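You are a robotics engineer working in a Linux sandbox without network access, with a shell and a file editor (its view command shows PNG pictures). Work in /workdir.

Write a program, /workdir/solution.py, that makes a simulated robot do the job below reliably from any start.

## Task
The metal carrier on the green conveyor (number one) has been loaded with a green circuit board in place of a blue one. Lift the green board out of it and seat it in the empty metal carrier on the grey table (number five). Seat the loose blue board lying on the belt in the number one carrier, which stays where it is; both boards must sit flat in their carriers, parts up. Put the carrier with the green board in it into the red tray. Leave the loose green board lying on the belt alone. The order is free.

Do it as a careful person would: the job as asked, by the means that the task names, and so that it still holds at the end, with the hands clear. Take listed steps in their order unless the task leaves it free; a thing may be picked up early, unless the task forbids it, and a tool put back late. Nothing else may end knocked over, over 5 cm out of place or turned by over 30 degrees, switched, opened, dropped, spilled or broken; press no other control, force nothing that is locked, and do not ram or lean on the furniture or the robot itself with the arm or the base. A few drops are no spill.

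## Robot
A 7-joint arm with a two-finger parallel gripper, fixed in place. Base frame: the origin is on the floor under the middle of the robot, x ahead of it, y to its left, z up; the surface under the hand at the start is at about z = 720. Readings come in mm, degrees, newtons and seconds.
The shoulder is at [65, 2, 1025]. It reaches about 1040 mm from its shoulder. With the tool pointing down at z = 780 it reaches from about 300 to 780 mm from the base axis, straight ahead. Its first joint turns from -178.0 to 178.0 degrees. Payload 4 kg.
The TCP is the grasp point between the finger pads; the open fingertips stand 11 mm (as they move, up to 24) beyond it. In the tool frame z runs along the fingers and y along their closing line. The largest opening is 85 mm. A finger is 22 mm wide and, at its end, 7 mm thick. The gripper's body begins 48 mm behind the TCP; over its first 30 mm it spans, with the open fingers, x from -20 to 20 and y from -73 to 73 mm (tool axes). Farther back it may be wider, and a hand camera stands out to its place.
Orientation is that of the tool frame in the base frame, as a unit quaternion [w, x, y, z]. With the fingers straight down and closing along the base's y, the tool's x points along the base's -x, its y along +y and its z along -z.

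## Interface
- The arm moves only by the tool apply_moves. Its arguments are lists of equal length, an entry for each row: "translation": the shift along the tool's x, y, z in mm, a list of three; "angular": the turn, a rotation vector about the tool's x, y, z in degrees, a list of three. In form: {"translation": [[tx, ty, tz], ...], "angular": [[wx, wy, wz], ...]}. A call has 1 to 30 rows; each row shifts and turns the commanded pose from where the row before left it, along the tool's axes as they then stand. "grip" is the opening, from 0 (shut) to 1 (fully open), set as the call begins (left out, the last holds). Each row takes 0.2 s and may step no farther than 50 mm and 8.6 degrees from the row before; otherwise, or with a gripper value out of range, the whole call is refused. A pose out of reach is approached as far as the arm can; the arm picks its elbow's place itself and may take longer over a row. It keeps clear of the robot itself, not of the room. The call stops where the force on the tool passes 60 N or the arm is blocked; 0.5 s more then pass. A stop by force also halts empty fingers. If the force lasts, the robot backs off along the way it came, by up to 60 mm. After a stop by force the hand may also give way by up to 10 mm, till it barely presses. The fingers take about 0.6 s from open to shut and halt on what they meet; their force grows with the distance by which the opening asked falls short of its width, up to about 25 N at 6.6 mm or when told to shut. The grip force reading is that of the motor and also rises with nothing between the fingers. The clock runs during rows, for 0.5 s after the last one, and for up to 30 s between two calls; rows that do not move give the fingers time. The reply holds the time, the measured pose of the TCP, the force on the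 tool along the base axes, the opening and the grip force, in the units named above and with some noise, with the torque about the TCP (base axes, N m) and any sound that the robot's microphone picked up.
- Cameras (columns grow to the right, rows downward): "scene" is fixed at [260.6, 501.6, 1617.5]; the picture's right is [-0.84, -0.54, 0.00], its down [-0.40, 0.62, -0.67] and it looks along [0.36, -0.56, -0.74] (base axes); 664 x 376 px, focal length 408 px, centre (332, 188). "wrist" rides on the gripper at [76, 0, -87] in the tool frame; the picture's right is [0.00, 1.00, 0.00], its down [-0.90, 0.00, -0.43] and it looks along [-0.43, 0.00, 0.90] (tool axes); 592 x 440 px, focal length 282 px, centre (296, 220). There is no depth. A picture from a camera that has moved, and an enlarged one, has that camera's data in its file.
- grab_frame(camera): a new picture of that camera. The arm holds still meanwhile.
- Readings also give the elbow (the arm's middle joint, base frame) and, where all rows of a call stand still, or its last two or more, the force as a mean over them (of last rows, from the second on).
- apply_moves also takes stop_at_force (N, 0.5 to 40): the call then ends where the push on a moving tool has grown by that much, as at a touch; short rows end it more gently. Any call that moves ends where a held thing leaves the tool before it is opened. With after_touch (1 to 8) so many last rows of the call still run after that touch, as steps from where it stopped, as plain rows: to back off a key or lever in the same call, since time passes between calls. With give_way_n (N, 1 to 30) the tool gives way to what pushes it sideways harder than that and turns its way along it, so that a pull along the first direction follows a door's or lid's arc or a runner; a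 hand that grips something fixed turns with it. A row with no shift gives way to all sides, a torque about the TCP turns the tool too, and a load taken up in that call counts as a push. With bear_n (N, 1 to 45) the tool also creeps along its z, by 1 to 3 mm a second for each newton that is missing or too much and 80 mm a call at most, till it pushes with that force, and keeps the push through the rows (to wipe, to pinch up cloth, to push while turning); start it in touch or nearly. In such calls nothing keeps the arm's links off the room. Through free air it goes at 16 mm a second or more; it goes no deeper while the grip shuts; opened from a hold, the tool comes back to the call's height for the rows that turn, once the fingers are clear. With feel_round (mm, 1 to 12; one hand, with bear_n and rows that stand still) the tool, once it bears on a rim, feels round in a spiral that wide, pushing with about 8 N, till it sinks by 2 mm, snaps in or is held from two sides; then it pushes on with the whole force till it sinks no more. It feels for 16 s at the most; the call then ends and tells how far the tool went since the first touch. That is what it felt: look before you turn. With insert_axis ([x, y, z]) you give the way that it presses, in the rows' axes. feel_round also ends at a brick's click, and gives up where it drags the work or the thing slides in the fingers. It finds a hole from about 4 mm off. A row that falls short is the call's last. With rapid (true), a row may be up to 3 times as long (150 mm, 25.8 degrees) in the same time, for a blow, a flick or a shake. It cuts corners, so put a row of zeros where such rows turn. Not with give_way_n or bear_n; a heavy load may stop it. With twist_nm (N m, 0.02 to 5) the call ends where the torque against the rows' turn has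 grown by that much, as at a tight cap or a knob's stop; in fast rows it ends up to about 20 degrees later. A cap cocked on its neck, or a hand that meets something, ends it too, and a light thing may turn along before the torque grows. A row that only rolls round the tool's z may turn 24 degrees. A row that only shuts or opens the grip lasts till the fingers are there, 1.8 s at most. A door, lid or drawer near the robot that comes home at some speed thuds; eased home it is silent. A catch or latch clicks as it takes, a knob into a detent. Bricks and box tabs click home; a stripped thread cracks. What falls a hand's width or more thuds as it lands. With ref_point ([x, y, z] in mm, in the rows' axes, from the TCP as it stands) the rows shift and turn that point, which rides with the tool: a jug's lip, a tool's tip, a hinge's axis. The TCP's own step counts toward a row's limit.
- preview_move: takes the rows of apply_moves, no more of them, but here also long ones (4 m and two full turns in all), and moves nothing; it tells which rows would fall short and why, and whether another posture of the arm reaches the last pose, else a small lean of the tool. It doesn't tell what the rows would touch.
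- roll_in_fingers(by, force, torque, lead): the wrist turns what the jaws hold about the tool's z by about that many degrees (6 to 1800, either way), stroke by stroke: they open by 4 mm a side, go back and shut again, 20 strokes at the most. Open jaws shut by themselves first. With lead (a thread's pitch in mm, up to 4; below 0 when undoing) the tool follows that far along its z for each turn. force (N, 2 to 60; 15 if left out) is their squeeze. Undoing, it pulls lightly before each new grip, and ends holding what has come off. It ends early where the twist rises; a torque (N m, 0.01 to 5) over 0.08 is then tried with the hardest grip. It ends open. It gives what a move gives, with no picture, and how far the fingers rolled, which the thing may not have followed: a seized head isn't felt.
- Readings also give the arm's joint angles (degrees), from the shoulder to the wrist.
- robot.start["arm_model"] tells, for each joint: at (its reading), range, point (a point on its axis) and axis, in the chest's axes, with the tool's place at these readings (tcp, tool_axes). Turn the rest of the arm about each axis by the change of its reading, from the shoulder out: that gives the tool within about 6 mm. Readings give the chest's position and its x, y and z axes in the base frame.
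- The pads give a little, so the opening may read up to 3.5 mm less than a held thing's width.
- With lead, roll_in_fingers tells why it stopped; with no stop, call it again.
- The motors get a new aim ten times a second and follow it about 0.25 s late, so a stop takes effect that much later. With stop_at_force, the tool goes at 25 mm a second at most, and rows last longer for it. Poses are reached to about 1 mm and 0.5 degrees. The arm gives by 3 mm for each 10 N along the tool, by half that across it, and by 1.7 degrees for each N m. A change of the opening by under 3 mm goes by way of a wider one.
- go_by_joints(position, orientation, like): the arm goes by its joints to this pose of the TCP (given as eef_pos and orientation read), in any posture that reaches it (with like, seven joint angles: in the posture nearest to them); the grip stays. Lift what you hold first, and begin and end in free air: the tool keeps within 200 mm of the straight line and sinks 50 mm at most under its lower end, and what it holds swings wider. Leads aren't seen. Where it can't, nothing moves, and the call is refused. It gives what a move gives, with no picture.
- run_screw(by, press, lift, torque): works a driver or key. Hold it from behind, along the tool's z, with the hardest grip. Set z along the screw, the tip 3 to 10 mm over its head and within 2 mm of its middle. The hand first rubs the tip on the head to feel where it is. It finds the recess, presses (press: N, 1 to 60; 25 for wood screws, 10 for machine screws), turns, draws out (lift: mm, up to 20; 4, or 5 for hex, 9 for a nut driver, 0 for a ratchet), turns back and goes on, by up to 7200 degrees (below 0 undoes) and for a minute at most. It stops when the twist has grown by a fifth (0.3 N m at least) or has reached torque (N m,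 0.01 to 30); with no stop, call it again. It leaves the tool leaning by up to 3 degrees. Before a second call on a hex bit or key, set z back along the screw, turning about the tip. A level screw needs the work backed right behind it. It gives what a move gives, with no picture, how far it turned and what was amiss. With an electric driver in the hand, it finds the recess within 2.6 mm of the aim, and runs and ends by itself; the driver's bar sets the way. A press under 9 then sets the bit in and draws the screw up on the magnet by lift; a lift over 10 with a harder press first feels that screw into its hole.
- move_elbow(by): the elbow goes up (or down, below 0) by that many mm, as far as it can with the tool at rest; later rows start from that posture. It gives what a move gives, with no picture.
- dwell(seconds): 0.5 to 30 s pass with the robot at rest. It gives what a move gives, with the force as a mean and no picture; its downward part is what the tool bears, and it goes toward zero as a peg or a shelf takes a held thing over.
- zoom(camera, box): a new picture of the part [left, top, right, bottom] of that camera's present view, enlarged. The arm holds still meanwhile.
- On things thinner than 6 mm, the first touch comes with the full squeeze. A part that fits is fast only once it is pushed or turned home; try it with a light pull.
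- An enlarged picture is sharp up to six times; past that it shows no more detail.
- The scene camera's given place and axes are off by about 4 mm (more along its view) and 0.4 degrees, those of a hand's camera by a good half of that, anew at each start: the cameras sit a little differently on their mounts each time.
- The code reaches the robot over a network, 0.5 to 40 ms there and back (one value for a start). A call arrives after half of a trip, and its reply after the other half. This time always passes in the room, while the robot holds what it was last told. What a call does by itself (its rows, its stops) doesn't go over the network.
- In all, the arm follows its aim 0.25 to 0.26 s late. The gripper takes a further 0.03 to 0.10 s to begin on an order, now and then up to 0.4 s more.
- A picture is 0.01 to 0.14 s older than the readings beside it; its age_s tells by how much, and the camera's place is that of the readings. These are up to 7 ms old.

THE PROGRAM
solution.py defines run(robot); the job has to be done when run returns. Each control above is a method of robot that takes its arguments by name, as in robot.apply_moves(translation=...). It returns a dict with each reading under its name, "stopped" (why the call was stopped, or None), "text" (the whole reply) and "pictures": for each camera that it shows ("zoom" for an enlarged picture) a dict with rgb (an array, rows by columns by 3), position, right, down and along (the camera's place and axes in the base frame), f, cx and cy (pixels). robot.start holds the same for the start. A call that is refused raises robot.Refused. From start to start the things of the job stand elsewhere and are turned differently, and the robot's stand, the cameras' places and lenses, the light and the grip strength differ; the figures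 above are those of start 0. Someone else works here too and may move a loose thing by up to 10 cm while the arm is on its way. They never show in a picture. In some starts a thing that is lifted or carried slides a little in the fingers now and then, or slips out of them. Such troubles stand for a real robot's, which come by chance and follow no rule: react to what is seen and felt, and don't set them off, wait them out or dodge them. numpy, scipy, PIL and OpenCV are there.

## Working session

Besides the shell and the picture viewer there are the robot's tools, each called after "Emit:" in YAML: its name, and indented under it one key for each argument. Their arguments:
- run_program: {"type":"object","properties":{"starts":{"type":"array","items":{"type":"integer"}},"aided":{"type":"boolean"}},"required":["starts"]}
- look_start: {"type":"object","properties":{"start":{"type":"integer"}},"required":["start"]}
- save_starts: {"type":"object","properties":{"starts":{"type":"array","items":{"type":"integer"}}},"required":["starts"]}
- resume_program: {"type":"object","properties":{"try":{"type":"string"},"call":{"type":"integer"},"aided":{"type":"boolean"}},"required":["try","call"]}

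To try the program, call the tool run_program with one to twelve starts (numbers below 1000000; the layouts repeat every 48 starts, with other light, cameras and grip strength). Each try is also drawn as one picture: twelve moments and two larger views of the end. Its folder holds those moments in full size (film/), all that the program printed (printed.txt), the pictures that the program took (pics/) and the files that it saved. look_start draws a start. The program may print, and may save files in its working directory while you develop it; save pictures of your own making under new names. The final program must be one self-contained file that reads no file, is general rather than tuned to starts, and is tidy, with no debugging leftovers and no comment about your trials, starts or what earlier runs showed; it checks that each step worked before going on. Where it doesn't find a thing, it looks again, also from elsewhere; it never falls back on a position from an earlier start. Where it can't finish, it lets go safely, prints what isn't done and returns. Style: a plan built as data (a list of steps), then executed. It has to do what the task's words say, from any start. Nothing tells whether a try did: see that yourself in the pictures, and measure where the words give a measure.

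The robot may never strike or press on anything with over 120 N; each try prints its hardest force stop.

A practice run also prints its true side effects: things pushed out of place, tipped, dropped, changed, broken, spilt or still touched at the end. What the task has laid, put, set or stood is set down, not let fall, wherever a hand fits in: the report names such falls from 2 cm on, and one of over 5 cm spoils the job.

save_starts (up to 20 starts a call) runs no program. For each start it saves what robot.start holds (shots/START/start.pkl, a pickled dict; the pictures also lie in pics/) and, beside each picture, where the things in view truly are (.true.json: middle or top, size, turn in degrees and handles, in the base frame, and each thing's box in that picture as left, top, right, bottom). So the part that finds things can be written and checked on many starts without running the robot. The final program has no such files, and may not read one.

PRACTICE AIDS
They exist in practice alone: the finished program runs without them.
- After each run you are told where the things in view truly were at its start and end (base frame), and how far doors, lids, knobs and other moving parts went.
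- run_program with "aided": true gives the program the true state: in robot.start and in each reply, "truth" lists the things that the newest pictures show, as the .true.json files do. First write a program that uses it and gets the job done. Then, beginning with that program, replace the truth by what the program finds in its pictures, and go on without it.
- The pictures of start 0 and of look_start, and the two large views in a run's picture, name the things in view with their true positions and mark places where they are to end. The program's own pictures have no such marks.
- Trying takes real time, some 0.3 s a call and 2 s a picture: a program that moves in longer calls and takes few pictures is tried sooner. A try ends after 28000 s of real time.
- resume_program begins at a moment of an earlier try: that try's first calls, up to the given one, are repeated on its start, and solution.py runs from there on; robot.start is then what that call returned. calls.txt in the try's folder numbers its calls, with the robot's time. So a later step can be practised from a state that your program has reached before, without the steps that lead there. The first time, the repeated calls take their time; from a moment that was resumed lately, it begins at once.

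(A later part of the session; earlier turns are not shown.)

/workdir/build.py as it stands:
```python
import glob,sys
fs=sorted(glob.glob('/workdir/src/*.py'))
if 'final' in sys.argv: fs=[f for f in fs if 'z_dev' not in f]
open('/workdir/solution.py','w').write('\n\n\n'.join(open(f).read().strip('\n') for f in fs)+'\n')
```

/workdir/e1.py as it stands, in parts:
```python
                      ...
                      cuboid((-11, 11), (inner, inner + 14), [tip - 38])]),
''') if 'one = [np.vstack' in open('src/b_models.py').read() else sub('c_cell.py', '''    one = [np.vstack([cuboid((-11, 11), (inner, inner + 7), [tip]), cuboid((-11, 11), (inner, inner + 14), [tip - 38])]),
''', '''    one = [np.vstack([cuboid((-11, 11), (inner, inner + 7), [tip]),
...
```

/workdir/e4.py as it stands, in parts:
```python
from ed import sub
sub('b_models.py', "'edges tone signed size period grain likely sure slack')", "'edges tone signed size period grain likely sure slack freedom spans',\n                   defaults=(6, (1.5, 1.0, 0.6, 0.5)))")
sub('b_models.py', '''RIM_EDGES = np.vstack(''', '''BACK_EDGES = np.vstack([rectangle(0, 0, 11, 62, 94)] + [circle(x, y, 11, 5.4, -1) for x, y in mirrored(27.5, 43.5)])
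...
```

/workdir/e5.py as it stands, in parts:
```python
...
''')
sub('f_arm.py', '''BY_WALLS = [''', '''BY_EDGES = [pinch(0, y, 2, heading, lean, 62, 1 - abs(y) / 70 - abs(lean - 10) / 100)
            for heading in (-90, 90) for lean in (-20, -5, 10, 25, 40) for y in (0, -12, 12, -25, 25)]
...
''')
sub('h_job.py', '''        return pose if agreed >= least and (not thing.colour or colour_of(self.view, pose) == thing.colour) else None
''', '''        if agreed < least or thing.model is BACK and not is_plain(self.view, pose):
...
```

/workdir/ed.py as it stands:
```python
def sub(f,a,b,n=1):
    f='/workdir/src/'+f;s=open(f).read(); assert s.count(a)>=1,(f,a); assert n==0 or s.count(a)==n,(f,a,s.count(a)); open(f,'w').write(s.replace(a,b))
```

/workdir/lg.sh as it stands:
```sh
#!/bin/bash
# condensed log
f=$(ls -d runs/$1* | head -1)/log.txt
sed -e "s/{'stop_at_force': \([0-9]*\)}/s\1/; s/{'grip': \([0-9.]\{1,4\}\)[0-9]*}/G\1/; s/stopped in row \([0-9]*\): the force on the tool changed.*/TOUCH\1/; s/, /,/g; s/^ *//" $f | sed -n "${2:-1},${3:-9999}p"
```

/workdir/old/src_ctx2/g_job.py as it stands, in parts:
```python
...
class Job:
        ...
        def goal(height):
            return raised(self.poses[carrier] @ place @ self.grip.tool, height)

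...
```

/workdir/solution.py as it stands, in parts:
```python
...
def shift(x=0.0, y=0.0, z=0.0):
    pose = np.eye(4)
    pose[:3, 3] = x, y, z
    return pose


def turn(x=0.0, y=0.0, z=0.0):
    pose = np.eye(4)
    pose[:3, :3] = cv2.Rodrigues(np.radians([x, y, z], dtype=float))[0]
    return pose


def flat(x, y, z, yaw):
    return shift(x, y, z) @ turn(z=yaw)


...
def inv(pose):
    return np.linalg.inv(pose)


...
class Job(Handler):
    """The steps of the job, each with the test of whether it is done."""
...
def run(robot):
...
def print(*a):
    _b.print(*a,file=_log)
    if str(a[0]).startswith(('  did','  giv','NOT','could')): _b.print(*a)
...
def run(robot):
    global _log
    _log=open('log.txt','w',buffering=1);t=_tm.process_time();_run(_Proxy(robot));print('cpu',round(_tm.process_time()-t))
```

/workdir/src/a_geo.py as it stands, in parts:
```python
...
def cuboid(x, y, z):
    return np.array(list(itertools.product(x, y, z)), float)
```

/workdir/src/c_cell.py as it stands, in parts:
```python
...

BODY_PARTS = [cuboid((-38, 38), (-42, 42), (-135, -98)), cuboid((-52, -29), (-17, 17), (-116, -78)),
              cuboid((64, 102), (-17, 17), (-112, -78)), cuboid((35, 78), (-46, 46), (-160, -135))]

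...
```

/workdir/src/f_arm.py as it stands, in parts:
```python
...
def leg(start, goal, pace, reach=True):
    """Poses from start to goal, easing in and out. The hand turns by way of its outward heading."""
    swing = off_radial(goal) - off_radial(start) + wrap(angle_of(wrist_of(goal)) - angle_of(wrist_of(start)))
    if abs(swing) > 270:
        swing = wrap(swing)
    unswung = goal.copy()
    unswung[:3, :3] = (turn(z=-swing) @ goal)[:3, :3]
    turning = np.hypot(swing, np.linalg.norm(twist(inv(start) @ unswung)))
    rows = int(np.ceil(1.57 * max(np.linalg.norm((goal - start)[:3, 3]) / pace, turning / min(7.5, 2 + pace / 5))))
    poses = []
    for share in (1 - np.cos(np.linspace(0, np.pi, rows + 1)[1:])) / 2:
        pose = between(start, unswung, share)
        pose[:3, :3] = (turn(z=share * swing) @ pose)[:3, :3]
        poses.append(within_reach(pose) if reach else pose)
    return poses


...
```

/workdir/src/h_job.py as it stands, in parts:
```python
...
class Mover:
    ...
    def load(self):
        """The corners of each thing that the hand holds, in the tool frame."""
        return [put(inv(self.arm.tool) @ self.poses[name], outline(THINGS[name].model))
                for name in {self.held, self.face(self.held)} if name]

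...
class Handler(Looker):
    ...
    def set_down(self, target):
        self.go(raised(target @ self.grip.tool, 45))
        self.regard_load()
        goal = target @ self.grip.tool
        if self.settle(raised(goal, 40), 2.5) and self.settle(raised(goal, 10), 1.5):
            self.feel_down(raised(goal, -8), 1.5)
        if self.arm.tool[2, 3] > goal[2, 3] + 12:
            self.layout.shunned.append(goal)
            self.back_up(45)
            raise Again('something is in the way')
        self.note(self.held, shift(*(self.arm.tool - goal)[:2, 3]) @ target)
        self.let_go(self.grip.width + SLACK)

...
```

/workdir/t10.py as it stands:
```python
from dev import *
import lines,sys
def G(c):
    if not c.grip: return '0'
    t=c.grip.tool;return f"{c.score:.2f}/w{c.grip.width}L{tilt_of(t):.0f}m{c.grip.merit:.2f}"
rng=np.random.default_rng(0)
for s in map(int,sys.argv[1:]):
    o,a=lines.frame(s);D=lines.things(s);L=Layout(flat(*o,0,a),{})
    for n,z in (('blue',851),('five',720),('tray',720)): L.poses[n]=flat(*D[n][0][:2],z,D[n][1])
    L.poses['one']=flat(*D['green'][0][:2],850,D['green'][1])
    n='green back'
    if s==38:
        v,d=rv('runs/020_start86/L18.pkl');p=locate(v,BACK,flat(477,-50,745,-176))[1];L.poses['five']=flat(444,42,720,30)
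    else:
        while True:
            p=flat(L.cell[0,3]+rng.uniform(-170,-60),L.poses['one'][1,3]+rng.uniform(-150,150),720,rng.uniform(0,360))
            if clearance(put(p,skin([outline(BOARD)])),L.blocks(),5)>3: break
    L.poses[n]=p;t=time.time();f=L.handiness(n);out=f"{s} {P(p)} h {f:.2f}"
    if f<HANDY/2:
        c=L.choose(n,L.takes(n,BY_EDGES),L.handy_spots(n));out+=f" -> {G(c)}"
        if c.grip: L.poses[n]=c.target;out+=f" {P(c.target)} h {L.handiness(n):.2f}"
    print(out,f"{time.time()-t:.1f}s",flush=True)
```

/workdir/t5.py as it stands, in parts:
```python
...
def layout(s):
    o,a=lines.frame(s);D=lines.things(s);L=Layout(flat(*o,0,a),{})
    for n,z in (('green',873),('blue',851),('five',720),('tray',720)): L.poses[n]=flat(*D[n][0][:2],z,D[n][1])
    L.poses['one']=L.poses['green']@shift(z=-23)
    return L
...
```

```bash
cd /workdir && python3 t3.py $(seq 0 39) | sed 's/ [0-9.]*s$//' > /tmp/before.txt; cat > e6.py <<'E'
from ed import sub
f='b_models.py' if 'BODY_PARTS = ' in open('src/b_models.py').read() else 'c_cell.py'
sub(f, "cuboid((35, 78), (-46, 46), (-160, -135))]", "cuboid((35, 78), (-46, 46), (-160, -135)),\n              cuboid((-45, 45), (-45, 45), (-250, -170)), cuboid((-65, 65), (-65, 65), (-370, -250))]")
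E
python3 e6.py; python3 t3.py $(seq 0 39) | sed 's/ [0-9.]*s$//' > /tmp/after.txt; diff /tmp/before.txt /tmp/after.txt; python3 t10.py 38 0 1 2 3 4 6 8 9 10; python3 build.py
```

```text
38 (477.58 -50.96 748.47 yaw -171.73 tilt 19.15) h 0.00 -> 0.56/w62L10m0.84 (470.00 -315.00 720.00 yaw -75.00 tilt 0.00) h 1.00 3.7s
0 (426.82 45.98 720.00 yaw -31.41 tilt 0.00) h 0.00 -> 0.64/w62L5m0.85 (445.00 210.00 720.00 yaw -120.00 tilt 0.00) h 0.99 5.9s
1 (541.73 32.85 720.00 yaw -164.30 tilt 0.00) h 0.00 -> 0.76/w62L10m1.00 (495.00 235.00 720.00 yaw -120.00 tilt 0.00) h 1.00 4.0s
2 (446.95 174.63 720.00 yaw 131.44 tilt 0.00) h 0.00 -> 0.26/w62L5m0.49 (495.00 185.00 720.00 yaw -135.00 tilt 0.00) h 0.79 4.6s
3 (529.38 -169.99 720.00 yaw -87.22 tilt 0.00) h 0.00 -> 0.33/w62L10m0.47 (495.00 -465.00 720.00 yaw -75.00 tilt 0.00) h 1.00 1.7s
4 (527.53 -45.52 720.00 yaw -97.55 tilt 0.00) h 0.00 -> 0.91/w62L10m1.00 (495.00 -40.00 720.00 yaw -150.00 tilt 0.00) h 1.00 1.0s
6 (515.46 -160.00 720.00 yaw 83.65 tilt 0.00) h 0.00 -> 0.31/w62L10m1.00 (445.00 -440.00 720.00 yaw -60.00 tilt 0.00) h 0.70 7.3s
8 (484.28 -248.17 720.00 yaw -24.83 tilt 0.00) h 0.00 -> 0.87/w62L10m0.92 (495.00 -240.00 720.00 yaw -60.00 tilt 0.00) h 1.00 4.1s
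9 (429.46 38.60 720.00 yaw -138.83 tilt 0.00) h 0.25 0.0s
10 (428.12 -39.23 720.00 yaw 5.76 tilt 0.00) h 0.00 -> 0.73/w62L5m0.85 (495.00 35.00 720.00 yaw -30.00 tilt 0.00) h 1.00 14.1s
```

Emit:
run_program:
  starts: [86]

```text
start 86: the program ran to its end; ended at 356 s after 172 calls; force stops 0; side effects: none; picture: runs/021_start86/film.png
truly, at the start (base frame, mm): circuit board middle [853.0, -84.0, 878.0], turned -90.0 degrees; seat of the number five carrier top [456.0, 42.0, 743.0], turned 73.0 degrees; circuit board middle [860.0, 109.0, 857.0], turned -143.0 degrees; seat of the number one carrier top [853.0, -84.0, 873.0], turned -90.0 degrees; number five board carrier middle [456.0, 42.0, 733.0], turned 73.0 degrees; reject tray top [445.0, -150.0, 723.0], turned -88.0 degrees; right cylinder cable middle [682.0, -291.0, 851.0]; right switch lead middle [674.0, -333.0, 853.0]; reject tray middle [445.0, -150.0, 737.0], turned -88.0 degrees; right amplifier lead middle [686.0, -157.0, 814.0]; right near clamp jaw middle [739.0, -315.0, 870.0], slid to 0.3 (shut 0.0, open 60.0)
truly, at the end (base frame, mm): circuit board middle [445.0, -150.0, 752.0], turned 172.0 degrees; seat of the number five carrier top [445.0, -150.0, 747.0], turned -8.0 degrees; circuit board middle [853.0, -84.0, 878.0], turned -90.0 degrees; seat of the number one carrier top [852.0, -84.0, 873.0], turned -90.0 degrees; number five board carrier middle [445.0, -150.0, 737.0], turned -8.0 degrees; reject tray top [445.0, -150.0, 723.0], turned -88.0 degrees; number one board carrier middle [852.0, -84.0, 863.0], turned -90.0 degrees; left far clamp jaw middle [938.0, 28.0, 870.0], slid to 0.0 (shut 0.0, open 55.0); left second amplifier lead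 middle [691.0, 33.0, 846.0]; right amplifier lead middle [686.0, -157.0, 814.0]; right near clamp jaw middle [739.0, -315.0, 870.0], slid to 0.3 (shut 0.0, open 60.0); left near clamp jaw middle [739.0, 185.0, 870.0], slid to 0.3 (shut 0.0, open 60.0); right switch lead middle [674.0, -333.0, 853.0]; left switch lead middle [674.0, 167.0, 853.0]; circuit board middle [832.0, -411.0, 857.0], turned -82.0 degrees; left cylinder cable middle [682.0, 209.0, 851.0]
truly, parts that move: right near clamp jaw slides from 0 (shut) to 60 (open) mm: 0.3 at the start, 0.3 to 0.3 on the way, 0.3 at the end; black stop button slides from 0 (shut) to 5 (open) mm: -0 at the start, -0 to -0 on the way, -0 at the end; red emergency stop slides from 0 (shut) to 8 (open) mm: 0 at the start, 0 to 0 on the way, 0 at the end; left near clamp jaw slides from 0 (shut) to 60 (open) mm: 0.3 at the start, 0.3 to 0.3 on the way, 0.3 at the end; green start button slides from 0 (shut) to 5 (open) mm: -0 at the start, -0 to -0 on the way, -0 at the end; left far clamp jaw slides from 0 (shut) to 55 (open) mm: 0 at the start, 0 to 0 on the way, 0 at the end; right far clamp jaw slides from 0 (shut) to 55 (open) mm: 0 at the start, 0 to 0 on the way, 0 at the end; station selector turns from 0 (shut) to 120 (open) degrees: 60 at the start, 60 to 60 on the way, 60 at the end
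  did not work: something is in the way
  did not work: carrier five slipped out of the fingers
  did not work: the green board slipped out of the fingers
  given up for now: no better place for the green board can be reached
  did not work: carrier five slipped out of the fingers
```

```bash
cd /workdir && ./lg.sh 021_start86 | sed 's/q\[[^]]*\]//' | grep -v "^sweep" | sed -n '24,75p' | cut -c1-140; echo ...; ./lg.sh 021_start86 | sed 's/q\[[^]]*\]//' | grep -B8 -A8 "given up" | cut -c1-140;  ./lg.sh 020_start86 | grep -m 14 "MOUNT\|^L[0-9]* \(tray\|carrier\|board\)" | cut -c1-70
```

```text
L9 carrier q0.92 (456.1 41.9 720.1 y73.0 t0.1) from (456.2 38.5 720.0 y73.1 t0.0) s3.0
#22 t83 n3 G0.96 [461.4,34.3,827.9] F[-0.3,0.4,0.2] g82.5   
#23 t84 n6  [456.0,42.4,778.2] F[0.2,0.1,-0.5] g82.5   
#24 t86 n7 s5 [456.2,41.3,756.1] F[0.3,0.0,-0.3] g81.9   
#25 t88 n5 s5 [456.1,41.9,743.7] F[0.4,0.0,0.2] g81.9   
#26 t89 n3 G0.0 [456.1,41.9,744.0] F[-0.9,0.4,1.7] g67.8   
#27 t90 n1 s5 [456.1,41.8,744.0] F[-0.1,-0.1,2.2] g67.8   
#28 t92 n7  [456.5,42.3,753.4] F[0.1,-0.3,-0.5] g67.8   
#29 t101 n14  [446.1,39.1,788.9] F[-1.3,0.9,-0.3] g67.8   
L10 carrier q0.74 (446.3 39.5 765.0 y29.9 t0.1) from (446.0 39.1 764.9 y30.1 t0.1) s3.1
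INHAND True [0.45 0.26 0.13] [-0.09 -0.07 -0.19]
#31 t102 n2 s5 [446.7,38.9,783.4] F[-0.8,-0.3,-1.1] g67.8   
#32 t105 n10 s5 [446.1,39.1,756.3] F[-0.4,-0.2,0.4] g67.8  TOUCH10
#33 t108 n12  [446.1,38.4,800.7] F[-0.1,-0.3,-1.1] g67.8   
did not work: something is in the way
make room round carrier five
#34 t111 n5  [445.7,64.1,788.9] F[0.2,0.4,-0.9] g0.2  stopped in row 5: the held thing left the tool; the commande 
#35 t114 n8  [445.2,64.6,818.7] F[0.2,-0.3,-0.7] g0.2   
#36 t115 n3 G1.0 [445.2,64.6,818.7] F[1.0,0.1,0.0] g84.7   
did not work: carrier five slipped out of the fingers
find what has slipped
#37 t118 n9  [429.0,88.9,823.9] F[0.7,-0.5,0.2] g84.7   
L11 carrier q0.88 (445.8 65.0 720.0 y30.7 t0.1) from (445.9 64.7 720.0 y30.4 t0.0) s2.9
seat the green board in carrier five
PICK green w54 m1.00 at (853.2 -84.2 873.0 y-90.0 t0.0) tips 3.0 tool (851.4 -84.7 899.3 y-180.0 t25.0)
#39 t119 n3 G1.0 [429.0,89.0,824.0] F[0.5,-0.1,0.0] g84.7   
#40 t125 n26  [825.0,-86.9,959.9] F[-0.3,-0.2,-0.2] g84.7   
L12 board q0.76 (853.3 -84.3 872.7 y-90.0 t0.0) from (853.2 -84.2 873.0 y-90.0 t0.0) s3.2
#42 t127 n3 G0.8 [824.9,-86.9,959.9] F[-1.3,0.3,0.6] g67.7   
#43 t129 n5  [851.3,-84.1,934.8] F[0.6,0.2,-0.1] g67.7   
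#44 t130 n7 s5 [852.1,-84.3,913.9] F[0.3,0.2,0.1] g67.7   
#45 t132 n5 s5 [851.9,-84.9,899.3] F[0.5,0.4,0.5] g67.7   
#46 t133 n3 G0.0 [851.7,-84.5,898.9] F[0.1,0.4,0.3] g53.9   
#47 t134 n1 s5 [851.7,-84.5,899.0] F[0.4,0.1,0.2] g53.9   
#48 t136 n7  [851.6,-84.0,909.3] F[-0.2,-0.7,-1.6] g53.9   
#49 t139 n0 {'by': -28.58605145471347} [851.5,-83.6,908.8] F[-0.5,0.0,-1.1] g53.9   
#50 t145 n30  [376.4,102.9,818.6] F[-0.1,0.8,0.2] g0.0  stopped in row 30: the held thing left the tool; the command heard: thud
#51 t148 n8  [376.9,102.5,847.8] F[0.1,-0.1,-0.1] g0.0   
#52 t149 n3 G1.0 [377.1,102.4,848.6] F[0.3,-0.1,0.1] g85.1   
did not work: the green board slipped out of the fingers
find what has slipped
#53 t151 n6  [372.7,136.5,807.7] F[0.3,-0.3,-1.4] g84.9   
L13 board q0.04 (377.9 89.9 726.3 y-150.0 t2.7) from (377.7 101.7 721.0 y-141.7 t0.0) s3.3
PRINT q0.00 
#55 t154 n7  [372.7,137.0,887.4] F[0.5,-0.4,-0.3] g85.1   
L14 board q0.70 (443.5 24.7 746.0 y-121.0 t0.1) from (444.5 23.0 743.0 y-120.0 t0.0) s2.9
#58 t168 n0 {'by': -62.3348776199573} [372.8,136.8,887.4] F[-0.9,0.1,-0.3] g85.1   
#59 t171 n15  [504.1,24.4,884.0] F[0.1,1.4,-0.2] g85.1   
L15 board q0.73 (443.6 24.6 746.3 y-121.0 t0.1) from (443.5 24.7 746.0 y-121.0 t0.1) s2.8
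lay the green board ready
given up for now: no better place for the green board can be reached
seat the green board in carrier five
...
#55 t154 n7  [372.7,137.0,887.4] F[0.5,-0.4,-0.3] g85.1   
sweep 62 721.0 ['0.14(444.0 14.0 721.0 y57.3 t0.0)','0.14(411.5 -101.0 721.0 y-180.0 t0.0)','0.13(424.0 74.0 721.0 y177.3 t0.0)']
sweep 62 743.0 ['0.34(444.5 23.0 743.0 y-120.0 t0.0)','0.14(412.0 -87.0 743.0 y-177.3 t0.0)','0.14(472.0 70.5 743.0 y-2.7 t0.0)']
L14 board q0.70 (443.5 24.7 746.0 y-121.0 t0.1) from (444.5 23.0 743.0 y-120.0 t0.0) s2.9
#58 t168 n0 {'by': -62.3348776199573} [372.8,136.8,887.4] F[-0.9,0.1,-0.3] g85.1   
#59 t171 n15  [504.1,24.4,884.0] F[0.1,1.4,-0.2] g85.1   
L15 board q0.73 (443.6 24.6 746.3 y-121.0 t0.1) from (443.5 24.7 746.0 y-121.0 t0.1) s2.8
lay the green board ready
given up for now: no better place for the green board can be reached
seat the green board in carrier five
PICK green w54 m0.17 at (443.6 24.6 746.3 y-121.0 t0.1) tips 1.5 tool (461.6 13.3 770.9 y149.0 t20.1)
#61 t176 n3 G1.0 [504.1,24.5,884.0] F[-0.2,0.8,0.6] g85.1   
#62 t178 n11  [460.1,45.2,835.8] F[-0.4,0.7,0.4] g85.1   
L16 board q0.84 (443.5 24.6 746.2 y-121.0 t0.1) from (443.6 24.6 746.3 y-121.0 t0.1) s3.3
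#64 t180 n3 G0.8 [460.1,45.2,835.9] F[0.2,0.1,0.2] g68.0   
#65 t182 n5  [461.8,13.9,807.3] F[0.5,0.2,0.3] g68.0   
#66 t184 n7 s5 [461.8,13.7,784.3] F[-0.1,-0.4,-0.3] g68.0   
L1 carrier q0.88 (455.9 38.9 719.0 y73.1 t0.2) from (454.7 36.8 720.0 
L2 tray q0.94 (445.2 -153.1 720.0 y-87.8 t0.0) from (446.1 -153.4 720.
L3 board q0.77 (853.4 -86.9 872.0 y-90.0 t0.4) from (853.5 -86.8 873.0
L4 board q0.70 (860.3 106.0 849.6 y-143.3 t0.4) from (859.8 104.6 851.
L5 board q0.32 (860.6 -80.2 853.2 y-90.4 t0.8) from (854.8 -79.2 851.0
L6 board q0.71 (832.4 -414.1 851.8 y-82.0 t0.3) from (832.3 -415.4 851
L7 board q0.79 (854.8 -85.7 872.7 y-90.0 t0.1) from (853.1 -87.4 873.0
L8 board q0.84 (853.4 -86.5 872.6 y-90.0 t0.2) from (853.1 -87.4 873.0
L9 board q0.77 (851.7 -86.0 872.6 y-90.0 t0.2) from (853.1 -87.4 873.0
L10 carrier q0.92 (456.2 41.9 720.1 y73.1 t0.1) from (456.3 38.4 720.0
L11 carrier q0.74 (446.8 40.0 766.0 y30.2 t0.2) from (446.1 39.2 765.8
L12 carrier q0.92 (445.5 39.6 720.1 y29.9 t0.3) from (446.0 39.5 720.0
L13 board q0.87 (853.1 -84.2 872.9 y-90.0 t0.1) from (853.1 -84.0 873.
L14 board q0.03 (537.8 -76.9 719.9 y-83.2 t1.0) from (546.6 -83.6 721.
```

```bash
cd /workdir && cat > e7.py <<'E'
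from ed import sub
sub('h_job.py', "if self.arm.tool[2, 3] > goal[2, 3] + 12:", "if self.arm.tool[2, 3] > goal[2, 3] + 18:")
sub('f_arm.py', "    rows = int(np.ceil(1.57 * max(np.linalg.norm((goal - start)[:3, 3]) / pace, turning / min(7.5, 2 + pace / 5))))\n",
 "    length = max(np.linalg.norm((goal - start)[:3, 3]) / pace, turning / min(7.5, 2 + pace / 5))\n    rows = int(np.ceil(1.57 * length - 1e-6))\n")
E
python3 e7.py; grep MOUNT runs/020_start86/log.txt; cat > mkres.py <<'E'
import pickle,subprocess,sys
import numpy as np
subprocess.run(['python3','build.py'])
st=pickle.load(open('shots/38/start.pkl','rb'))
am={k:np.asarray(v).tolist() for k,v in st['arm_model'].items()}
line=[l for l in open('runs/020_start86/log.txt') if 'MOUNT' in l][0]
import re
v=[float(x) for x in re.findall(r'-?\d+\.\d*',line)]
open('solution.py','a').write(f'''
_init=Job.__init__
def _i2(s,robot):
    robot.start=dict(robot.start)
    robot.start.setdefault('arm_model',{am!r})
    robot.start['pictures']=robot.grab_frame(camera='wrist')['pictures']
    _init(s,robot)
    s.layout.cell=flat(595,235,0,0);s.mount=shift(*{v[:3]})@turn(*{v[3:]});s.calibrated=True
    s.poses.update(green=flat(546.6,-83.6,721,-90),one=flat(853,-84,850,-90),five=flat(445.5,39.6,720,29.9),tray=flat(445,-150,720,-87.8),blue=flat(860,109,851,-143.3),spare=flat(832,-411,851,-82))
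    s.astray.add('green')
Job.__init__=_i2
''')
E
python3 mkres.py
```

```text
Traceback (most recent call last):
  File "/workdir/mkres.py", line 6, in <module>
    line=[l for l in open('runs/020_start86/log.txt') if 'MOUNT' in l][0]
         ~~~~~~~~~~~~~~~~~~~~~~~~~~~~~~~~~~~~~~~~~~~~~~~~~~~~~~~~~~~~~^^^
IndexError: list index out of range
```

Emit:
resume_program:
  try: "020_start86"
  call: 52

```text
start 86: the program crashed; ended at 137 s after 0 calls; force stops 0; side effects: none; picture: runs/022_start86/film.png
truly, at the start (base frame, mm): circuit board middle [853.0, -84.0, 878.0], turned -90.0 degrees; seat of the number five carrier top [456.0, 42.0, 743.0], turned 73.0 degrees; circuit board middle [860.0, 109.0, 857.0], turned -143.0 degrees; seat of the number one carrier top [853.0, -84.0, 873.0], turned -90.0 degrees; number five board carrier middle [456.0, 42.0, 733.0], turned 73.0 degrees; reject tray top [445.0, -150.0, 723.0], turned -88.0 degrees; right cylinder cable middle [682.0, -291.0, 851.0]; right switch lead middle [674.0, -333.0, 853.0]; reject tray middle [445.0, -150.0, 737.0], turned -88.0 degrees; right amplifier lead middle [686.0, -157.0, 814.0]; right near clamp jaw middle [739.0, -315.0, 870.0], slid to 0.3 (shut 0.0, open 60.0)
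truly, at the end (base frame, mm): circuit board middle [477.0, -49.0, 754.0], turned -172.0 degrees; seat of the number five carrier top [444.0, 42.0, 743.0], turned 30.0 degrees; circuit board middle [860.0, 109.0, 857.0], turned -143.0 degrees; seat of the number one carrier top [853.0, -84.0, 873.0], turned -90.0 degrees; number five board carrier middle [444.0, 42.0, 733.0], turned 30.0 degrees; reject tray top [444.0, -151.0, 723.0], turned -88.0 degrees; left second amplifier lead middle [691.0, 33.0, 846.0]; right amplifier lead middle [686.0, -157.0, 814.0]; reject tray middle [444.0, -151.0, 737.0], turned -88.0 degrees; right cylinder cable middle [682.0, -291.0, 851.0]; left fibre loop middle [689.0, 111.0, 830.0]; right switch lead middle [674.0, -333.0, 853.0]; left switch lead middle [674.0, 167.0, 853.0]; right near clamp jaw middle [739.0, -315.0, 870.0], slid to 0.3 (shut 0.0, open 60.0); number one board carrier middle [853.0, -84.0, 863.0], turned -90.0 degrees; left cylinder cable middle [682.0, 209.0, 851.0]
truly, parts that move: right near clamp jaw slides from 0 (shut) to 60 (open) mm: 0.3 at the start, 0.3 to 0.3 on the way, 0.3 at the end; black stop button slides from 0 (shut) to 5 (open) mm: -0 at the start, -0 to -0 on the way, -0 at the end; red emergency stop slides from 0 (shut) to 8 (open) mm: 0 at the start, 0 to 0 on the way, 0 at the end; left near clamp jaw slides from 0 (shut) to 60 (open) mm: 0.3 at the start, 0.3 to 0.3 on the way, 0.3 at the end; left far clamp jaw slides from 0 (shut) to 55 (open) mm: 0 at the start, 0 to 0 on the way, 0 at the end; right far clamp jaw slides from 0 (shut) to 55 (open) mm: 0 at the start, 0 to 0 on the way, 0 at the end
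Traceback (most recent call last):
  File "solution.py", line 1534, in run
    _log=open('log.txt','w',buffering=1);t=_tm.process_time();_run(_Proxy(robot));print('cpu',round(_tm.process_time()-t))
                                                              ~~~~^^^^^^^^^^^^^^^
  File "solution.py", line 1451, in run
    job, tries, stuck = Job(robot), {step.name: step.tries for step in PLAN}, set()
                        ~~~^^^^^^^
  File "solution.py", line 974, in __init__
    self.lens = robot.start['pictures']['wrist']
                ~~~~~~~~~~~~~~~~~~~~~~~^^^^^^^^^
KeyError: 'wrist'
```

```bash
cd /workdir && grep -c "goal\[2, 3\] + 18" src/h_job.py && grep -c "1e-6" src/f_arm.py; cat > mkres.py <<'E'
import pickle,subprocess,sys
import numpy as np
subprocess.run(['python3','build.py'])
st=pickle.load(open('shots/38/start.pkl','rb'))
am={k:np.asarray(v).tolist() for k,v in st['arm_model'].items()}
d=pickle.load(open('runs/020_start86/L14.pkl','rb'));m=(np.linalg.inv(d['given'])@d['pose']).tolist()
open('solution.py','a').write(f'''
_init=Job.__init__
def _i2(s,robot):
    robot.start=dict(robot.start)
    robot.start.setdefault('arm_model',{am!r})
    robot.start['pictures']=robot.grab_frame(camera='wrist')['pictures']
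    _init(s,robot)
    s.layout.cell=flat(595,235,0,0);s.mount=np.array({m!r});s.calibrated=True
    s.poses.update(green=flat(546.6,-83.6,721,-90),one=flat(853,-84,850,-90),five=flat(445.5,39.6,720,29.9),tray=flat(445,-150,720,-87.8),blue=flat(860,109,851,-143.3),spare=flat(832,-411,851,-82))
    s.astray.add('green')
Job.__init__=_i2
''')
print('ok')
E
python3 mkres.py && tail -3 solution.py | cut -c1-100
```

```text
1
1
ok
    s.poses.update(green=flat(546.6,-83.6,721,-90),one=flat(853,-84,850,-90),five=flat(445.5,39.6,72
    s.astray.add('green')
Job.__init__=_i2
```

Emit:
resume_program:
  try: "020_start86"
  call: 52

```text
start 86: the program ran to its end; ended at 1153 s after 401 calls; force stops 0; side effects: none; picture: runs/023_start86/film.png
truly, at the start (base frame, mm): circuit board middle [853.0, -84.0, 878.0], turned -90.0 degrees; seat of the number five carrier top [456.0, 42.0, 743.0], turned 73.0 degrees; circuit board middle [860.0, 109.0, 857.0], turned -143.0 degrees; seat of the number one carrier top [853.0, -84.0, 873.0], turned -90.0 degrees; number five board carrier middle [456.0, 42.0, 733.0], turned 73.0 degrees; reject tray top [445.0, -150.0, 723.0], turned -88.0 degrees; right cylinder cable middle [682.0, -291.0, 851.0]; right switch lead middle [674.0, -333.0, 853.0]; reject tray middle [445.0, -150.0, 737.0], turned -88.0 degrees; right amplifier lead middle [686.0, -157.0, 814.0]; right near clamp jaw middle [739.0, -315.0, 870.0], slid to 0.3 (shut 0.0, open 60.0)
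truly, at the end (base frame, mm): circuit board middle [445.0, -152.0, 752.0], turned -8.0 degrees; seat of the number five carrier top [446.0, -151.0, 747.0], turned -8.0 degrees; circuit board middle [853.0, -85.0, 878.0], turned -90.0 degrees; seat of the number one carrier top [853.0, -84.0, 873.0], turned -90.0 degrees; number five board carrier middle [446.0, -151.0, 737.0], turned -8.0 degrees; reject tray top [444.0, -151.0, 723.0], turned -88.0 degrees; number one board carrier middle [853.0, -84.0, 863.0], turned -90.0 degrees; left far clamp jaw middle [938.0, 28.0, 870.0], slid to 0.0 (shut 0.0, open 55.0); left second amplifier lead middle [691.0, 33.0, 846.0]; right amplifier lead middle [686.0, -157.0, 814.0]; right near clamp jaw middle [739.0, -315.0, 870.0], slid to 0.3 (shut 0.0, open 60.0); left near clamp jaw middle [739.0, 185.0, 870.0], slid to 0.3 (shut 0.0, open 60.0); left switch lead middle [674.0, 167.0, 853.0]; right switch lead middle [674.0, -333.0, 853.0]; left cylinder cable middle [682.0, 209.0, 851.0]; circuit board middle [832.0, -411.0, 857.0], turned -82.0 degrees
truly, parts that move: right near clamp jaw slides from 0 (shut) to 60 (open) mm: 0.3 at the start, 0.3 to 0.3 on the way, 0.3 at the end; black stop button slides from 0 (shut) to 5 (open) mm: -0 at the start, -0 to -0 on the way, -0 at the end; red emergency stop slides from 0 (shut) to 8 (open) mm: 0 at the start, 0 to 0 on the way, 0 at the end; left near clamp jaw slides from 0 (shut) to 60 (open) mm: 0.3 at the start, 0.3 to 0.3 on the way, 0.3 at the end; left far clamp jaw slides from 0 (shut) to 55 (open) mm: 0 at the start, 0 to 0 on the way, 0 at the end; right far clamp jaw slides from 0 (shut) to 55 (open) mm: 0 at the start, 0 to 0 on the way, 0 at the end
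  did not work: the green board has turned over
  did not work: the overturned green board slipped out of the fingers
  did not work: the overturned green board slipped out of the fingers
  did not work: the overturned green board slipped out of the fingers
  did not work: the overturned green board slipped out of the fingers
  did not work: the overturned green board slipped out of the fingers
  did not work: the green board slipped out of the fingers
  did not work: the green board slipped out of the fingers
  did not work: carrier five slipped out of the fingers
  given up for now: no better place for the green board can be reached
```

```bash
cd /workdir && ./lg.sh 023_start86 | grep -v "^sweep\|PRINT q0.00\|board q0.[01]" | sed 's/ from (.*//; s/stopped in row \([0-9]*\): the held.*/LEFT\1/' | awk '/PICK green back/{f=1} f' | sed -n '1,100p' | cut -c1-125
```

```text
PICK green back w62 m0.83 at (477.7 -50.8 748.7 y8.3 t19.3) tips 2.0 tool (476.1 -35.3 766.9 y-82.3 t9.4)
#20 t163 n3 G1.0 [513.9,-64.1,836.9] F[-0.2,0.6,0.2] g84.8 q[19,32,42,128,-90,26,98]  
#21 t168 n23  [479.8,-28.2,841.0] F[0.2,0.3,-0.2] g84.8 q[32,36,42,109,-21,44,118]  
L13 back q0.74 (477.7 -51.2 748.5 y8.4 t19.6)
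#23 t169 n3 G0.89 [479.8,-28.2,841.0] F[0.0,0.5,-0.1] g76.2 q[32,36,42,109,-21,44,118]  
#24 t170 n3  [475.1,-31.8,801.7] F[-0.9,0.0,0.5] g76.2 q[30,40,40,112,-25,37,121]  
#25 t172 n7 s5 [475.2,-31.1,779.8] F[-0.9,0.1,0.4] g76.2 q[28,42,37,113,-26,34,122]  
#26 t174 n5 s5 [475.5,-35.4,767.1] F[0.5,-0.3,0.1] g76.2 q[26,44,36,113,-27,32,123]  
#27 t176 n3 G0.0 [475.9,-35.0,767.4] F[-0.5,-0.7,-0.5] g62.1 q[26,44,36,113,-27,32,123]  
#28 t178 n7  [476.2,-34.5,776.9] F[0.3,0.4,-0.2] g62.1 q[27,43,37,113,-26,34,122]  
#29 t184 n19  [502.4,-310.0,789.3] F[0.1,0.7,0.0] g62.1 q[-17,51,41,92,-52,56,109]  
L14 back q0.78 (495.1 -314.1 765.9 y-60.0 t0.5)
INHAND True [-0.25  0.72 -0.17] [-0.    0.62  0.06]
#31 t184 n2 s5 [501.9,-310.7,784.0] F[-1.7,-0.1,0.9] g62.1 q[-17,51,41,92,-52,54,110]  
#32 t187 n10 s5 [502.4,-311.2,753.0] F[0.0,-0.7,-0.5] g62.1 q[-18,54,38,92,-54,51,112]  
#33 t190 n19 s3 [502.6,-311.0,744.0] F[1.1,-0.1,0.0] g62.1 q[-18,55,38,93,-56,51,113] TOUCH11
#34 t191 n3 G0.82 [502.6,-311.1,744.1] F[-0.3,0.1,0.3] g70.9 q[-18,55,38,93,-56,51,113]  
#35 t194 n10  [502.5,-311.4,779.7] F[0.1,-0.3,0.2] g70.9 q[-17,52,40,92,-52,54,110]  
#36 t196 n6  [469.1,-333.7,809.0] F[-0.6,0.5,0.0] g70.9 q[-34,47,33,97,-62,60,129]  
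L15 back q0.71 (495.3 -315.5 720.2 y-60.0 t0.4)
have the green board parts up
PICK green back w62 m1.00 at (495.3 -315.5 720.0 y-60.0 t0.0) tips 2.0 tool (458.9 -336.5 741.8 y-150.0 t55.0)
#38 t197 n3 G1.0 [469.1,-333.7,808.9] F[0.4,0.3,-0.5] g85.1 q[-33,47,33,97,-62,60,129]  
#39 t199 n8  [438.1,-352.0,783.5] F[-0.6,0.0,-0.1] g85.1 q[-60,60,19,94,-74,77,155]  
L16 back q0.72 (495.4 -315.6 720.2 y-60.0 t0.7)
#41 t201 n3 G0.89 [438.1,-351.8,783.3] F[0.1,0.1,0.2] g76.5 q[-60,60,19,94,-74,77,155]  
#42 t202 n5  [458.6,-336.2,776.6] F[0.6,-0.5,0.2] g76.5 q[-57,61,19,96,-77,75,156]  
#43 t204 n7 s5 [458.9,-337.0,755.9] F[0.1,0.0,-0.3] g76.5 q[-58,63,18,95,-78,74,158]  
#44 t206 n5 s5 [458.2,-337.0,741.6] F[0.1,-0.8,-0.3] g76.5 q[-58,65,18,94,-78,74,159]  
#45 t207 n1 s5 [459.6,-336.4,741.5] F[-0.5,-0.5,0.1] g76.5 q[-58,65,18,94,-78,74,159]  
#46 t208 n3 G0.0 [459.6,-336.5,741.6] F[0.2,-0.3,-0.2] g62.0 q[-58,65,18,94,-78,74,159]  
#47 t210 n7  [458.7,-336.8,751.8] F[-0.6,-0.3,-0.5] g62.0 q[-58,64,18,95,-78,74,158]  
#48 t214 n0 {'by': 8.217764781400547} [458.7,-336.8,751.5] F[-0.4,0.3,-0.8] g62.0 q[-60,63,15,95,-76,72,158]  
#49 t215 n0 {'by': 4.840613240847915} [458.7,-336.8,751.4] F[-0.8,0.2,-0.4] g62.0 q[-60,63,15,95,-76,72,158]  
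#50 t218 n30  [457.1,-337.3,932.4] F[-0.1,0.2,-0.2] g0.3 q[-58,43,19,95,-67,80,139] LEFT12
#51 t220 n8  [457.2,-337.8,962.3] F[0.3,0.2,0.1] g0.3 q[-57,40,19,94,-66,82,135]  
#52 t222 n3 G1.0 [457.3,-337.9,962.4] F[-0.1,-0.2,0.0] g84.8 q[-57,40,19,94,-66,82,135]  
did not work: the overturned green board slipped out of the fingers
find what has slipped
#53 t224 n8  [466.1,-334.9,808.5] F[0.4,0.3,-0.2] g84.8 q[-38,46,27,97,-57,56,127]  
L17 back q0.71 (500.0 -323.3 720.5 y-48.9 t0.2)
have the green board parts up
PICK green back w62 m1.00 at (500.0 -323.3 720.0 y-48.9 t0.0) tips 2.0 tool (497.5 -325.5 742.4 y-138.9 t10.0)
#55 t226 n3 G1.0 [466.2,-334.9,808.8] F[-0.4,-0.2,0.2] g84.8 q[-38,46,26,97,-57,56,127]  
#56 t227 n5  [493.7,-333.4,814.4] F[0.5,-0.1,-0.9] g84.8 q[-24,48,34,86,-41,58,114]  
L18 back q0.82 (499.4 -323.3 720.1 y-49.0 t1.0)
#58 t229 n3 G0.89 [493.7,-333.4,814.4] F[-0.1,0.2,-0.4] g75.6 q[-24,48,34,86,-41,58,114]  
#59 t230 n4  [497.5,-325.8,778.5] F[0.2,0.0,0.3] g75.6 q[-25,51,31,87,-43,54,115]  
#60 t232 n7 s5 [497.2,-326.3,756.6] F[0.1,0.5,-0.1] g75.6 q[-25,53,31,88,-45,52,117]  
#61 t234 n5 s5 [497.2,-325.8,742.2] F[-0.4,0.0,-0.5] g75.6 q[-25,55,30,88,-46,51,118]  
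#62 t235 n3 G0.0 [497.2,-325.7,742.4] F[0.1,0.2,0.6] g61.6 q[-25,55,30,88,-46,51,118]  
#63 t237 n7  [497.4,-325.8,752.6] F[0.2,0.3,0.0] g61.6 q[-25,54,30,88,-45,52,117]  
#64 t240 n7  [492.1,-316.9,787.5] F[0.5,-0.4,-0.3] g0.1 q[-22,49,34,92,-47,52,107] LEFT7
#65 t242 n8  [491.6,-317.1,818.0] F[-0.1,1.3,-0.7] g0.1 q[-21,46,36,91,-44,55,105]  
#66 t244 n3 G1.0 [491.5,-317.2,818.1] F[0.1,-0.3,0.6] g85.4 q[-21,46,36,91,-44,55,105]  
did not work: the overturned green board slipped out of the fingers
find what has slipped
#67 t245 n5  [467.4,-333.9,809.7] F[-0.1,0.2,0.8] g85.4 q[-38,46,25,97,-56,55,126]  
L19 back q0.71 (500.8 -312.3 720.5 y-59.2 t0.3)
have the green board parts up
PICK green back w62 m1.00 at (500.7 -312.3 720.0 y-59.1 t0.0) tips 2.0 tool (464.6 -333.8 741.8 y-149.1 t55.0)
#69 t247 n3 G1.0 [467.6,-333.7,809.6] F[0.5,-0.2,0.8] g85.4 q[-38,46,25,97,-56,55,126]  
#70 t249 n8  [444.4,-348.7,783.4] F[0.4,-0.1,-0.7] g85.4 q[-63,60,12,94,-70,72,154]  
L20 back q0.70 (501.2 -312.3 720.4 y-59.2 t0.8)
#72 t250 n3 G0.89 [444.4,-348.6,783.4] F[0.2,0.7,0.4] g76.2 q[-64,60,12,94,-70,72,154]  
#73 t252 n5  [465.7,-333.3,777.6] F[0.3,-0.4,0.2] g76.2 q[-61,60,11,95,-72,70,154]  
#74 t254 n7 s5 [465.4,-333.3,755.6] F[-0.5,-0.1,-0.4] g76.2 q[-62,62,10,94,-73,69,156]  
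#75 t256 n5 s5 [465.2,-333.4,741.9] F[-0.6,0.8,-0.3] g76.2 q[-61,64,11,94,-74,69,157]  
#76 t257 n3 G0.0 [465.2,-333.4,742.0] F[0.7,0.4,-0.2] g61.9 q[-61,64,11,94,-74,69,157]  
#77 t259 n7  [465.4,-333.5,751.5] F[-0.5,-0.3,-0.5] g61.9 q[-61,63,11,94,-74,69,156]  
#78 t262 n0 {'by': 2.405887712621734} [465.4,-333.4,751.4] F[0.1,0.4,-0.5] g61.9 q[-61,63,11,94,-74,69,156]  
#79 t264 n0 {'by': 2.4058877121613023} [465.4,-333.4,751.4] F[-0.3,0.1,0.8] g61.9 q[-61,63,11,94,-74,69,156]  
#80 t266 n30  [465.5,-333.2,919.2] F[-1.0,0.1,0.2] g0.0 q[-59,44,14,95,-66,77,139] LEFT9
#81 t268 n8  [465.2,-333.4,948.7] F[0.4,0.5,0.2] g0.0 q[-59,41,14,94,-64,79,135]  
#82 t270 n3 G1.0 [465.2,-333.5,948.8] F[-0.2,0.2,-1.0] g85.2 q[-59,41,14,94,-64,79,135]  
did not work: the overturned green board slipped out of the fingers
find what has slipped
#83 t272 n8  [474.1,-330.4,808.2] F[-0.2,-1.2,0.1] g85.2 q[-39,46,22,96,-54,54,124]  
L21 back q0.71 (504.3 -319.3 720.4 y-55.8 t0.2)
have the green board parts up
PICK green back w62 m0.93 at (504.2 -319.4 720.0 y-55.8 t0.0) tips 2.0 tool (469.4 -343.0 741.8 y-145.8 t55.0)
#85 t274 n3 G1.0 [474.1,-330.6,808.5] F[0.2,-0.1,0.4] g85.2 q[-40,46,22,96,-54,54,124]  
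#86 t275 n0 {'by': 7.991231793050019} [474.0,-330.6,808.6] F[0.2,0.2,-0.2] g85.2 q[-43,45,17,96,-51,52,122]  
#87 t277 n0 {'by': 4.16766182719698} [474.0,-330.5,808.5] F[0.0,0.5,0.2] g85.2 q[-43,45,17,96,-51,52,122]  
#88 t283 n28  [281.6,-474.4,853.4] F[0.0,0.0,0.2] g85.2 q[-82,62,15,67,-53,96,144]  
L22 back q0.86 (505.6 -318.9 719.3 y-55.9 t0.8)
#90 t284 n3 G0.89 [281.6,-474.3,853.8] F[0.3,-0.3,-1.3] g76.2 q[-82,62,15,67,-53,96,144]  
#91 t286 n0 {'by': 3.6923524541628012} [281.6,-474.3,853.9] F[-0.4,-0.2,0.8] g76.2 q[-82,62,15,67,-53,96,144]  
#92 t287 n0 {'by': 3.6923524541628012} [281.6,-474.4,853.8] F[-0.4,0.3,0.3] g76.2 q[-82,62,15,67,-53,96,144]  
#93 t294 n30  [470.6,-341.8,781.9] F[-0.2,0.8,-0.5] g76.2 q[-65,60,5,90,-65,68,149]  
#94 t294 n2  [470.9,-341.8,777.8] F[-0.3,-0.1,0.6] g76.2 q[-65,61,4,90,-65,68,149]  
#95 t296 n7 s5 [470.9,-342.3,755.6] F[-0.3,0.7,0.1] g76.2 q[-65,63,4,89,-65,66,151]  
#96 t298 n5 s5 [470.9,-342.4,741.7] F[-0.1,-0.2,-0.5] g76.2 q[-65,65,4,88,-66,66,152]  
#97 t299 n3 G0.0 [471.2,-342.5,741.8] F[-0.2,-0.4,2.7] g61.9 q[-65,65,4,88,-66,66,152]  
#98 t301 n7  [470.8,-342.5,751.3] F[-0.5,0.3,-0.9] g61.9 q[-65,64,4,89,-65,66,151]  
#99 t307 n30  [470.1,-342.8,937.4] F[-0.1,0.2,0.0] g0.0 q[-64,43,6,89,-59,77,133] LEFT10
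#100 t309 n8  [469.7,-342.7,966.6] F[0.2,0.6,-0.2] g0.0 q[-64,41,6,87,-58,79,130]  
#101 t311 n3 G1.0 [469.7,-342.7,966.6] F[-0.2,0.4,0.3] g84.8 q[-64,41,6,87,-58,79,130]  
did not work: the overturned green board slipped out of the fingers
find what has slipped
```

```bash
cd /workdir && ./lg.sh 023_start86 | grep -v "^sweep\|PRINT q0.00\|board q0.[01]" | sed 's/ from (.*//; s/stopped in row \([0-9]*\): the held.*/LEFT\1/' | awk '/^#101 /{f=1} f' | grep -v " n[1357] \(s5\|G\)\|n0 {" | sed -n '1,72p' | cut -c1-112
```

```text
did not work: the overturned green board slipped out of the fingers
find what has slipped
#102 t313 n9  [478.9,-339.6,808.0] F[-0.1,-0.2,-0.1] g84.8 q[-44,46,15,91,-47,54,121]  
L23 back q0.13 (505.4 -339.8 723.5 y-71.6 t6.8)
#104 t315 n5  [478.4,-339.5,888.1] F[-0.3,0.7,0.1] g84.8 q[-43,39,17,88,-42,62,114]  
L24 back q0.83 (421.5 -366.1 720.2 y-73.0 t0.9)
#108 t322 n18  [396.7,-347.0,808.0] F[0.6,-0.6,-0.8] g84.8 q[-11,42,50,125,-98,32,91]  
L25 back q0.70 (421.9 -365.7 720.6 y-73.0 t0.3)
have the green board parts up
PICK green back w62 m1.00 at (421.9 -365.8 720.0 y-73.0 t0.0) tips 2.0 tool (381.6 -378.0 741.8 y-163.0 t55.0)
#111 t328 n16  [359.4,-388.0,783.3] F[0.1,-1.5,0.2] g84.8 q[-56,65,43,103,-88,94,164]  
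L26 back q0.65 (422.0 -365.9 720.4 y-73.0 t0.7)
#115 t333 n5  [359.5,-386.8,863.4] F[-0.5,0.6,0.1] g84.8 q[-73,47,15,104,-70,74,151]  
L27 back q0.62 (421.8 -366.0 720.6 y-73.0 t0.9)
#118 t335 n5  [358.8,-388.3,783.8] F[-0.3,-0.4,-0.6] g84.8 q[-75,57,12,102,-74,70,160]  
L28 back q0.66 (422.0 -365.9 720.2 y-73.0 t0.7)
#123 t340 n5  [382.2,-378.4,777.4] F[1.0,-0.5,0.6] g76.2 q[-73,58,11,104,-76,67,160]  
#127 t347 n7  [382.2,-378.5,751.0] F[-0.1,-0.3,0.4] g62.0 q[-73,61,11,102,-78,67,163]  
#130 t355 n30  [382.1,-376.8,927.3] F[-0.6,0.8,0.8] g0.0 q[-71,39,14,104,-67,74,142] LEFT10
#131 t358 n8  [381.5,-377.1,958.1] F[0.1,0.0,0.0] g0.0 q[-70,36,14,102,-66,76,138]  
did not work: the overturned green board slipped out of the fingers
find what has slipped
#133 t361 n8  [392.3,-377.4,808.6] F[-0.5,0.3,-0.2] g85.1 q[-50,42,21,103,-57,50,126]  
L29 back q0.04 (403.8 -363.5 729.2 y-77.5 t13.2)
#135 t363 n5  [392.0,-377.2,888.8] F[0.2,-0.1,0.4] g85.1 q[-48,34,25,100,-48,58,116]  
L30 back q0.82 (304.4 -395.4 720.1 y-84.7 t0.9)
#139 t369 n17  [302.7,-400.2,808.3] F[1.0,-0.7,0.2] g85.1 q[-25,40,49,128,-100,30,96]  
L31 back q0.76 (305.0 -394.8 720.5 y-84.7 t0.8)
have the green board parts up
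PICK green back w62 m0.92 at (305.0 -394.7 720.0 y-84.8 t0.0) tips 2.0 tool (263.1 -398.5 741.8 y-174.8 t55.0)
#142 t375 n16  [239.1,-403.3,783.2] F[0.4,-0.3,0.0] g85.1 q[-71,64,43,110,-83,95,172]  
L32 back q0.66 (304.9 -395.2 720.3 y-84.7 t0.7)
#147 t381 n5  [264.2,-398.8,778.0] F[0.2,0.4,-0.4] g76.5 q[-88,56,12,110,-74,68,167]  
#151 t387 n7  [263.5,-399.2,751.8] F[0.6,-0.6,0.1] g61.8 q[-89,60,12,109,-76,67,170]  
#154 t397 n30  [348.3,-391.7,843.7] F[-0.5,-0.7,-0.1] g61.8 q[-16,75,50,55,-3,99,58]  
#155 t398 n1  [348.3,-391.4,843.8] F[0.4,-0.4,-0.5] g61.8 q[-16,75,50,55,-3,99,58]  
L33 back q0.36 (312.2 -394.3 813.4 y94.7 t68.0)
L34 back q0.24 (313.1 -394.2 814.5 y95.6 t64.6)
L35 back q0.14 (316.7 -393.7 822.2 y-147.4 t88.9)
L36 back q0.21 (297.0 -400.1 817.1 y95.2 t66.0)
L37 back q0.23 (312.4 -394.0 812.8 y93.2 t69.5)
L38 back q0.35 (312.2 -394.2 813.4 y94.7 t67.9)
L39 back q0.36 (312.2 -394.3 813.4 y94.7 t67.9)
L40 back q0.35 (312.2 -394.3 813.4 y94.7 t67.9)
L41 back q0.20 (317.4 -393.7 818.6 y100.6 t54.2)
L42 back q0.36 (312.2 -394.2 813.4 y94.7 t67.9)
INHAND False [ 0. -0.  0.] [ 0. -0.  0.]
#157 t400 n2 s5 [347.2,-391.3,838.6] F[-0.1,-0.1,0.1] g61.8 q[-16,75,50,55,-3,98,58]  
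#158 t402 n10 s5 [347.6,-391.2,808.7] F[-0.2,0.2,-0.3] g61.8 q[-16,78,50,54,-5,97,57]  
#159 t405 n19 s3 [347.8,-391.2,798.6] F[-0.2,0.2,0.8] g61.8 q[-17,79,49,54,-5,97,56] TOUCH13
#161 t409 n10  [347.8,-390.7,833.2] F[0.5,-0.3,-0.8] g70.0 q[-16,76,50,55,-3,98,57]  
#162 t414 n19  [281.0,-399.4,807.1] F[0.7,0.1,0.1] g70.0 q[-70,38,12,112,-54,42,129]  
L43 board q0.27 (319.7 -394.2 722.6 y96.9 t4.6)
#164 t415 n5  [280.4,-399.0,887.5] F[-0.3,-0.3,0.0] g70.0 q[-66,29,17,108,-45,51,117]  
L44 board q0.81 (343.6 -391.3 721.3 y96.7 t0.3)
#168 t431 n14  [332.5,-379.7,807.7] F[-0.1,0.2,0.2] g69.8 q[-20,40,50,128,-101,30,96]  
L45 board q0.76 (343.7 -390.8 721.3 y96.7 t0.1)
seat the green board in carrier five
PICK green w54 m1.00 at (343.7 -390.8 721.0 y96.7 t0.0) tips 1.5 tool (341.9 -390.5 745.8 y-173.3 t25.0)
#171 t437 n14  [313.0,-396.2,808.0] F[0.1,0.9,0.6] g85.2 q[-43,46,46,111,-71,61,138]  
L46 board q0.85 (343.6 -390.8 721.4 y96.7 t0.2)
#174 t440 n4  [342.1,-390.1,781.6] F[0.0,-0.7,0.4] g68.5 q[-41,49,44,110,-76,59,138]  
#179 t447 n7  [342.1,-390.7,755.7] F[0.1,-0.3,-0.5] g53.7 q[-42,52,42,111,-80,58,142]  
#181 t453 n30  [374.3,-268.3,810.1] F[-0.9,-1.0,0.6] g0.0 q[-4,52,74,135,-95,67,125] LEFT13
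#182 t455 n8  [374.1,-269.6,839.6] F[0.3,-0.4,0.0] g0.0 q[-1,48,78,133,-89,66,120]  
did not work: the green board slipped out of the fingers
find what has slipped
#184 t458 n3  [368.2,-300.3,857.8] F[0.3,-0.2,0.6] g85.1 q[-5,47,80,129,-84,68,118]  
PRINT q0.76 (343.0 -343.2 721.3 y90.5 t0.0)
seat the green board in carrier five
PICK green w54 m1.00 at (342.9 -343.2 721.0 y90.5 t0.0) tips 1.5 tool (341.2 -342.7 745.8 y-179.5 t25.0)
#187 t462 n5  [310.8,-345.7,807.9] F[0.1,-0.5,-0.7] g85.1 q[-27,54,70,123,-83,76,143]  
```

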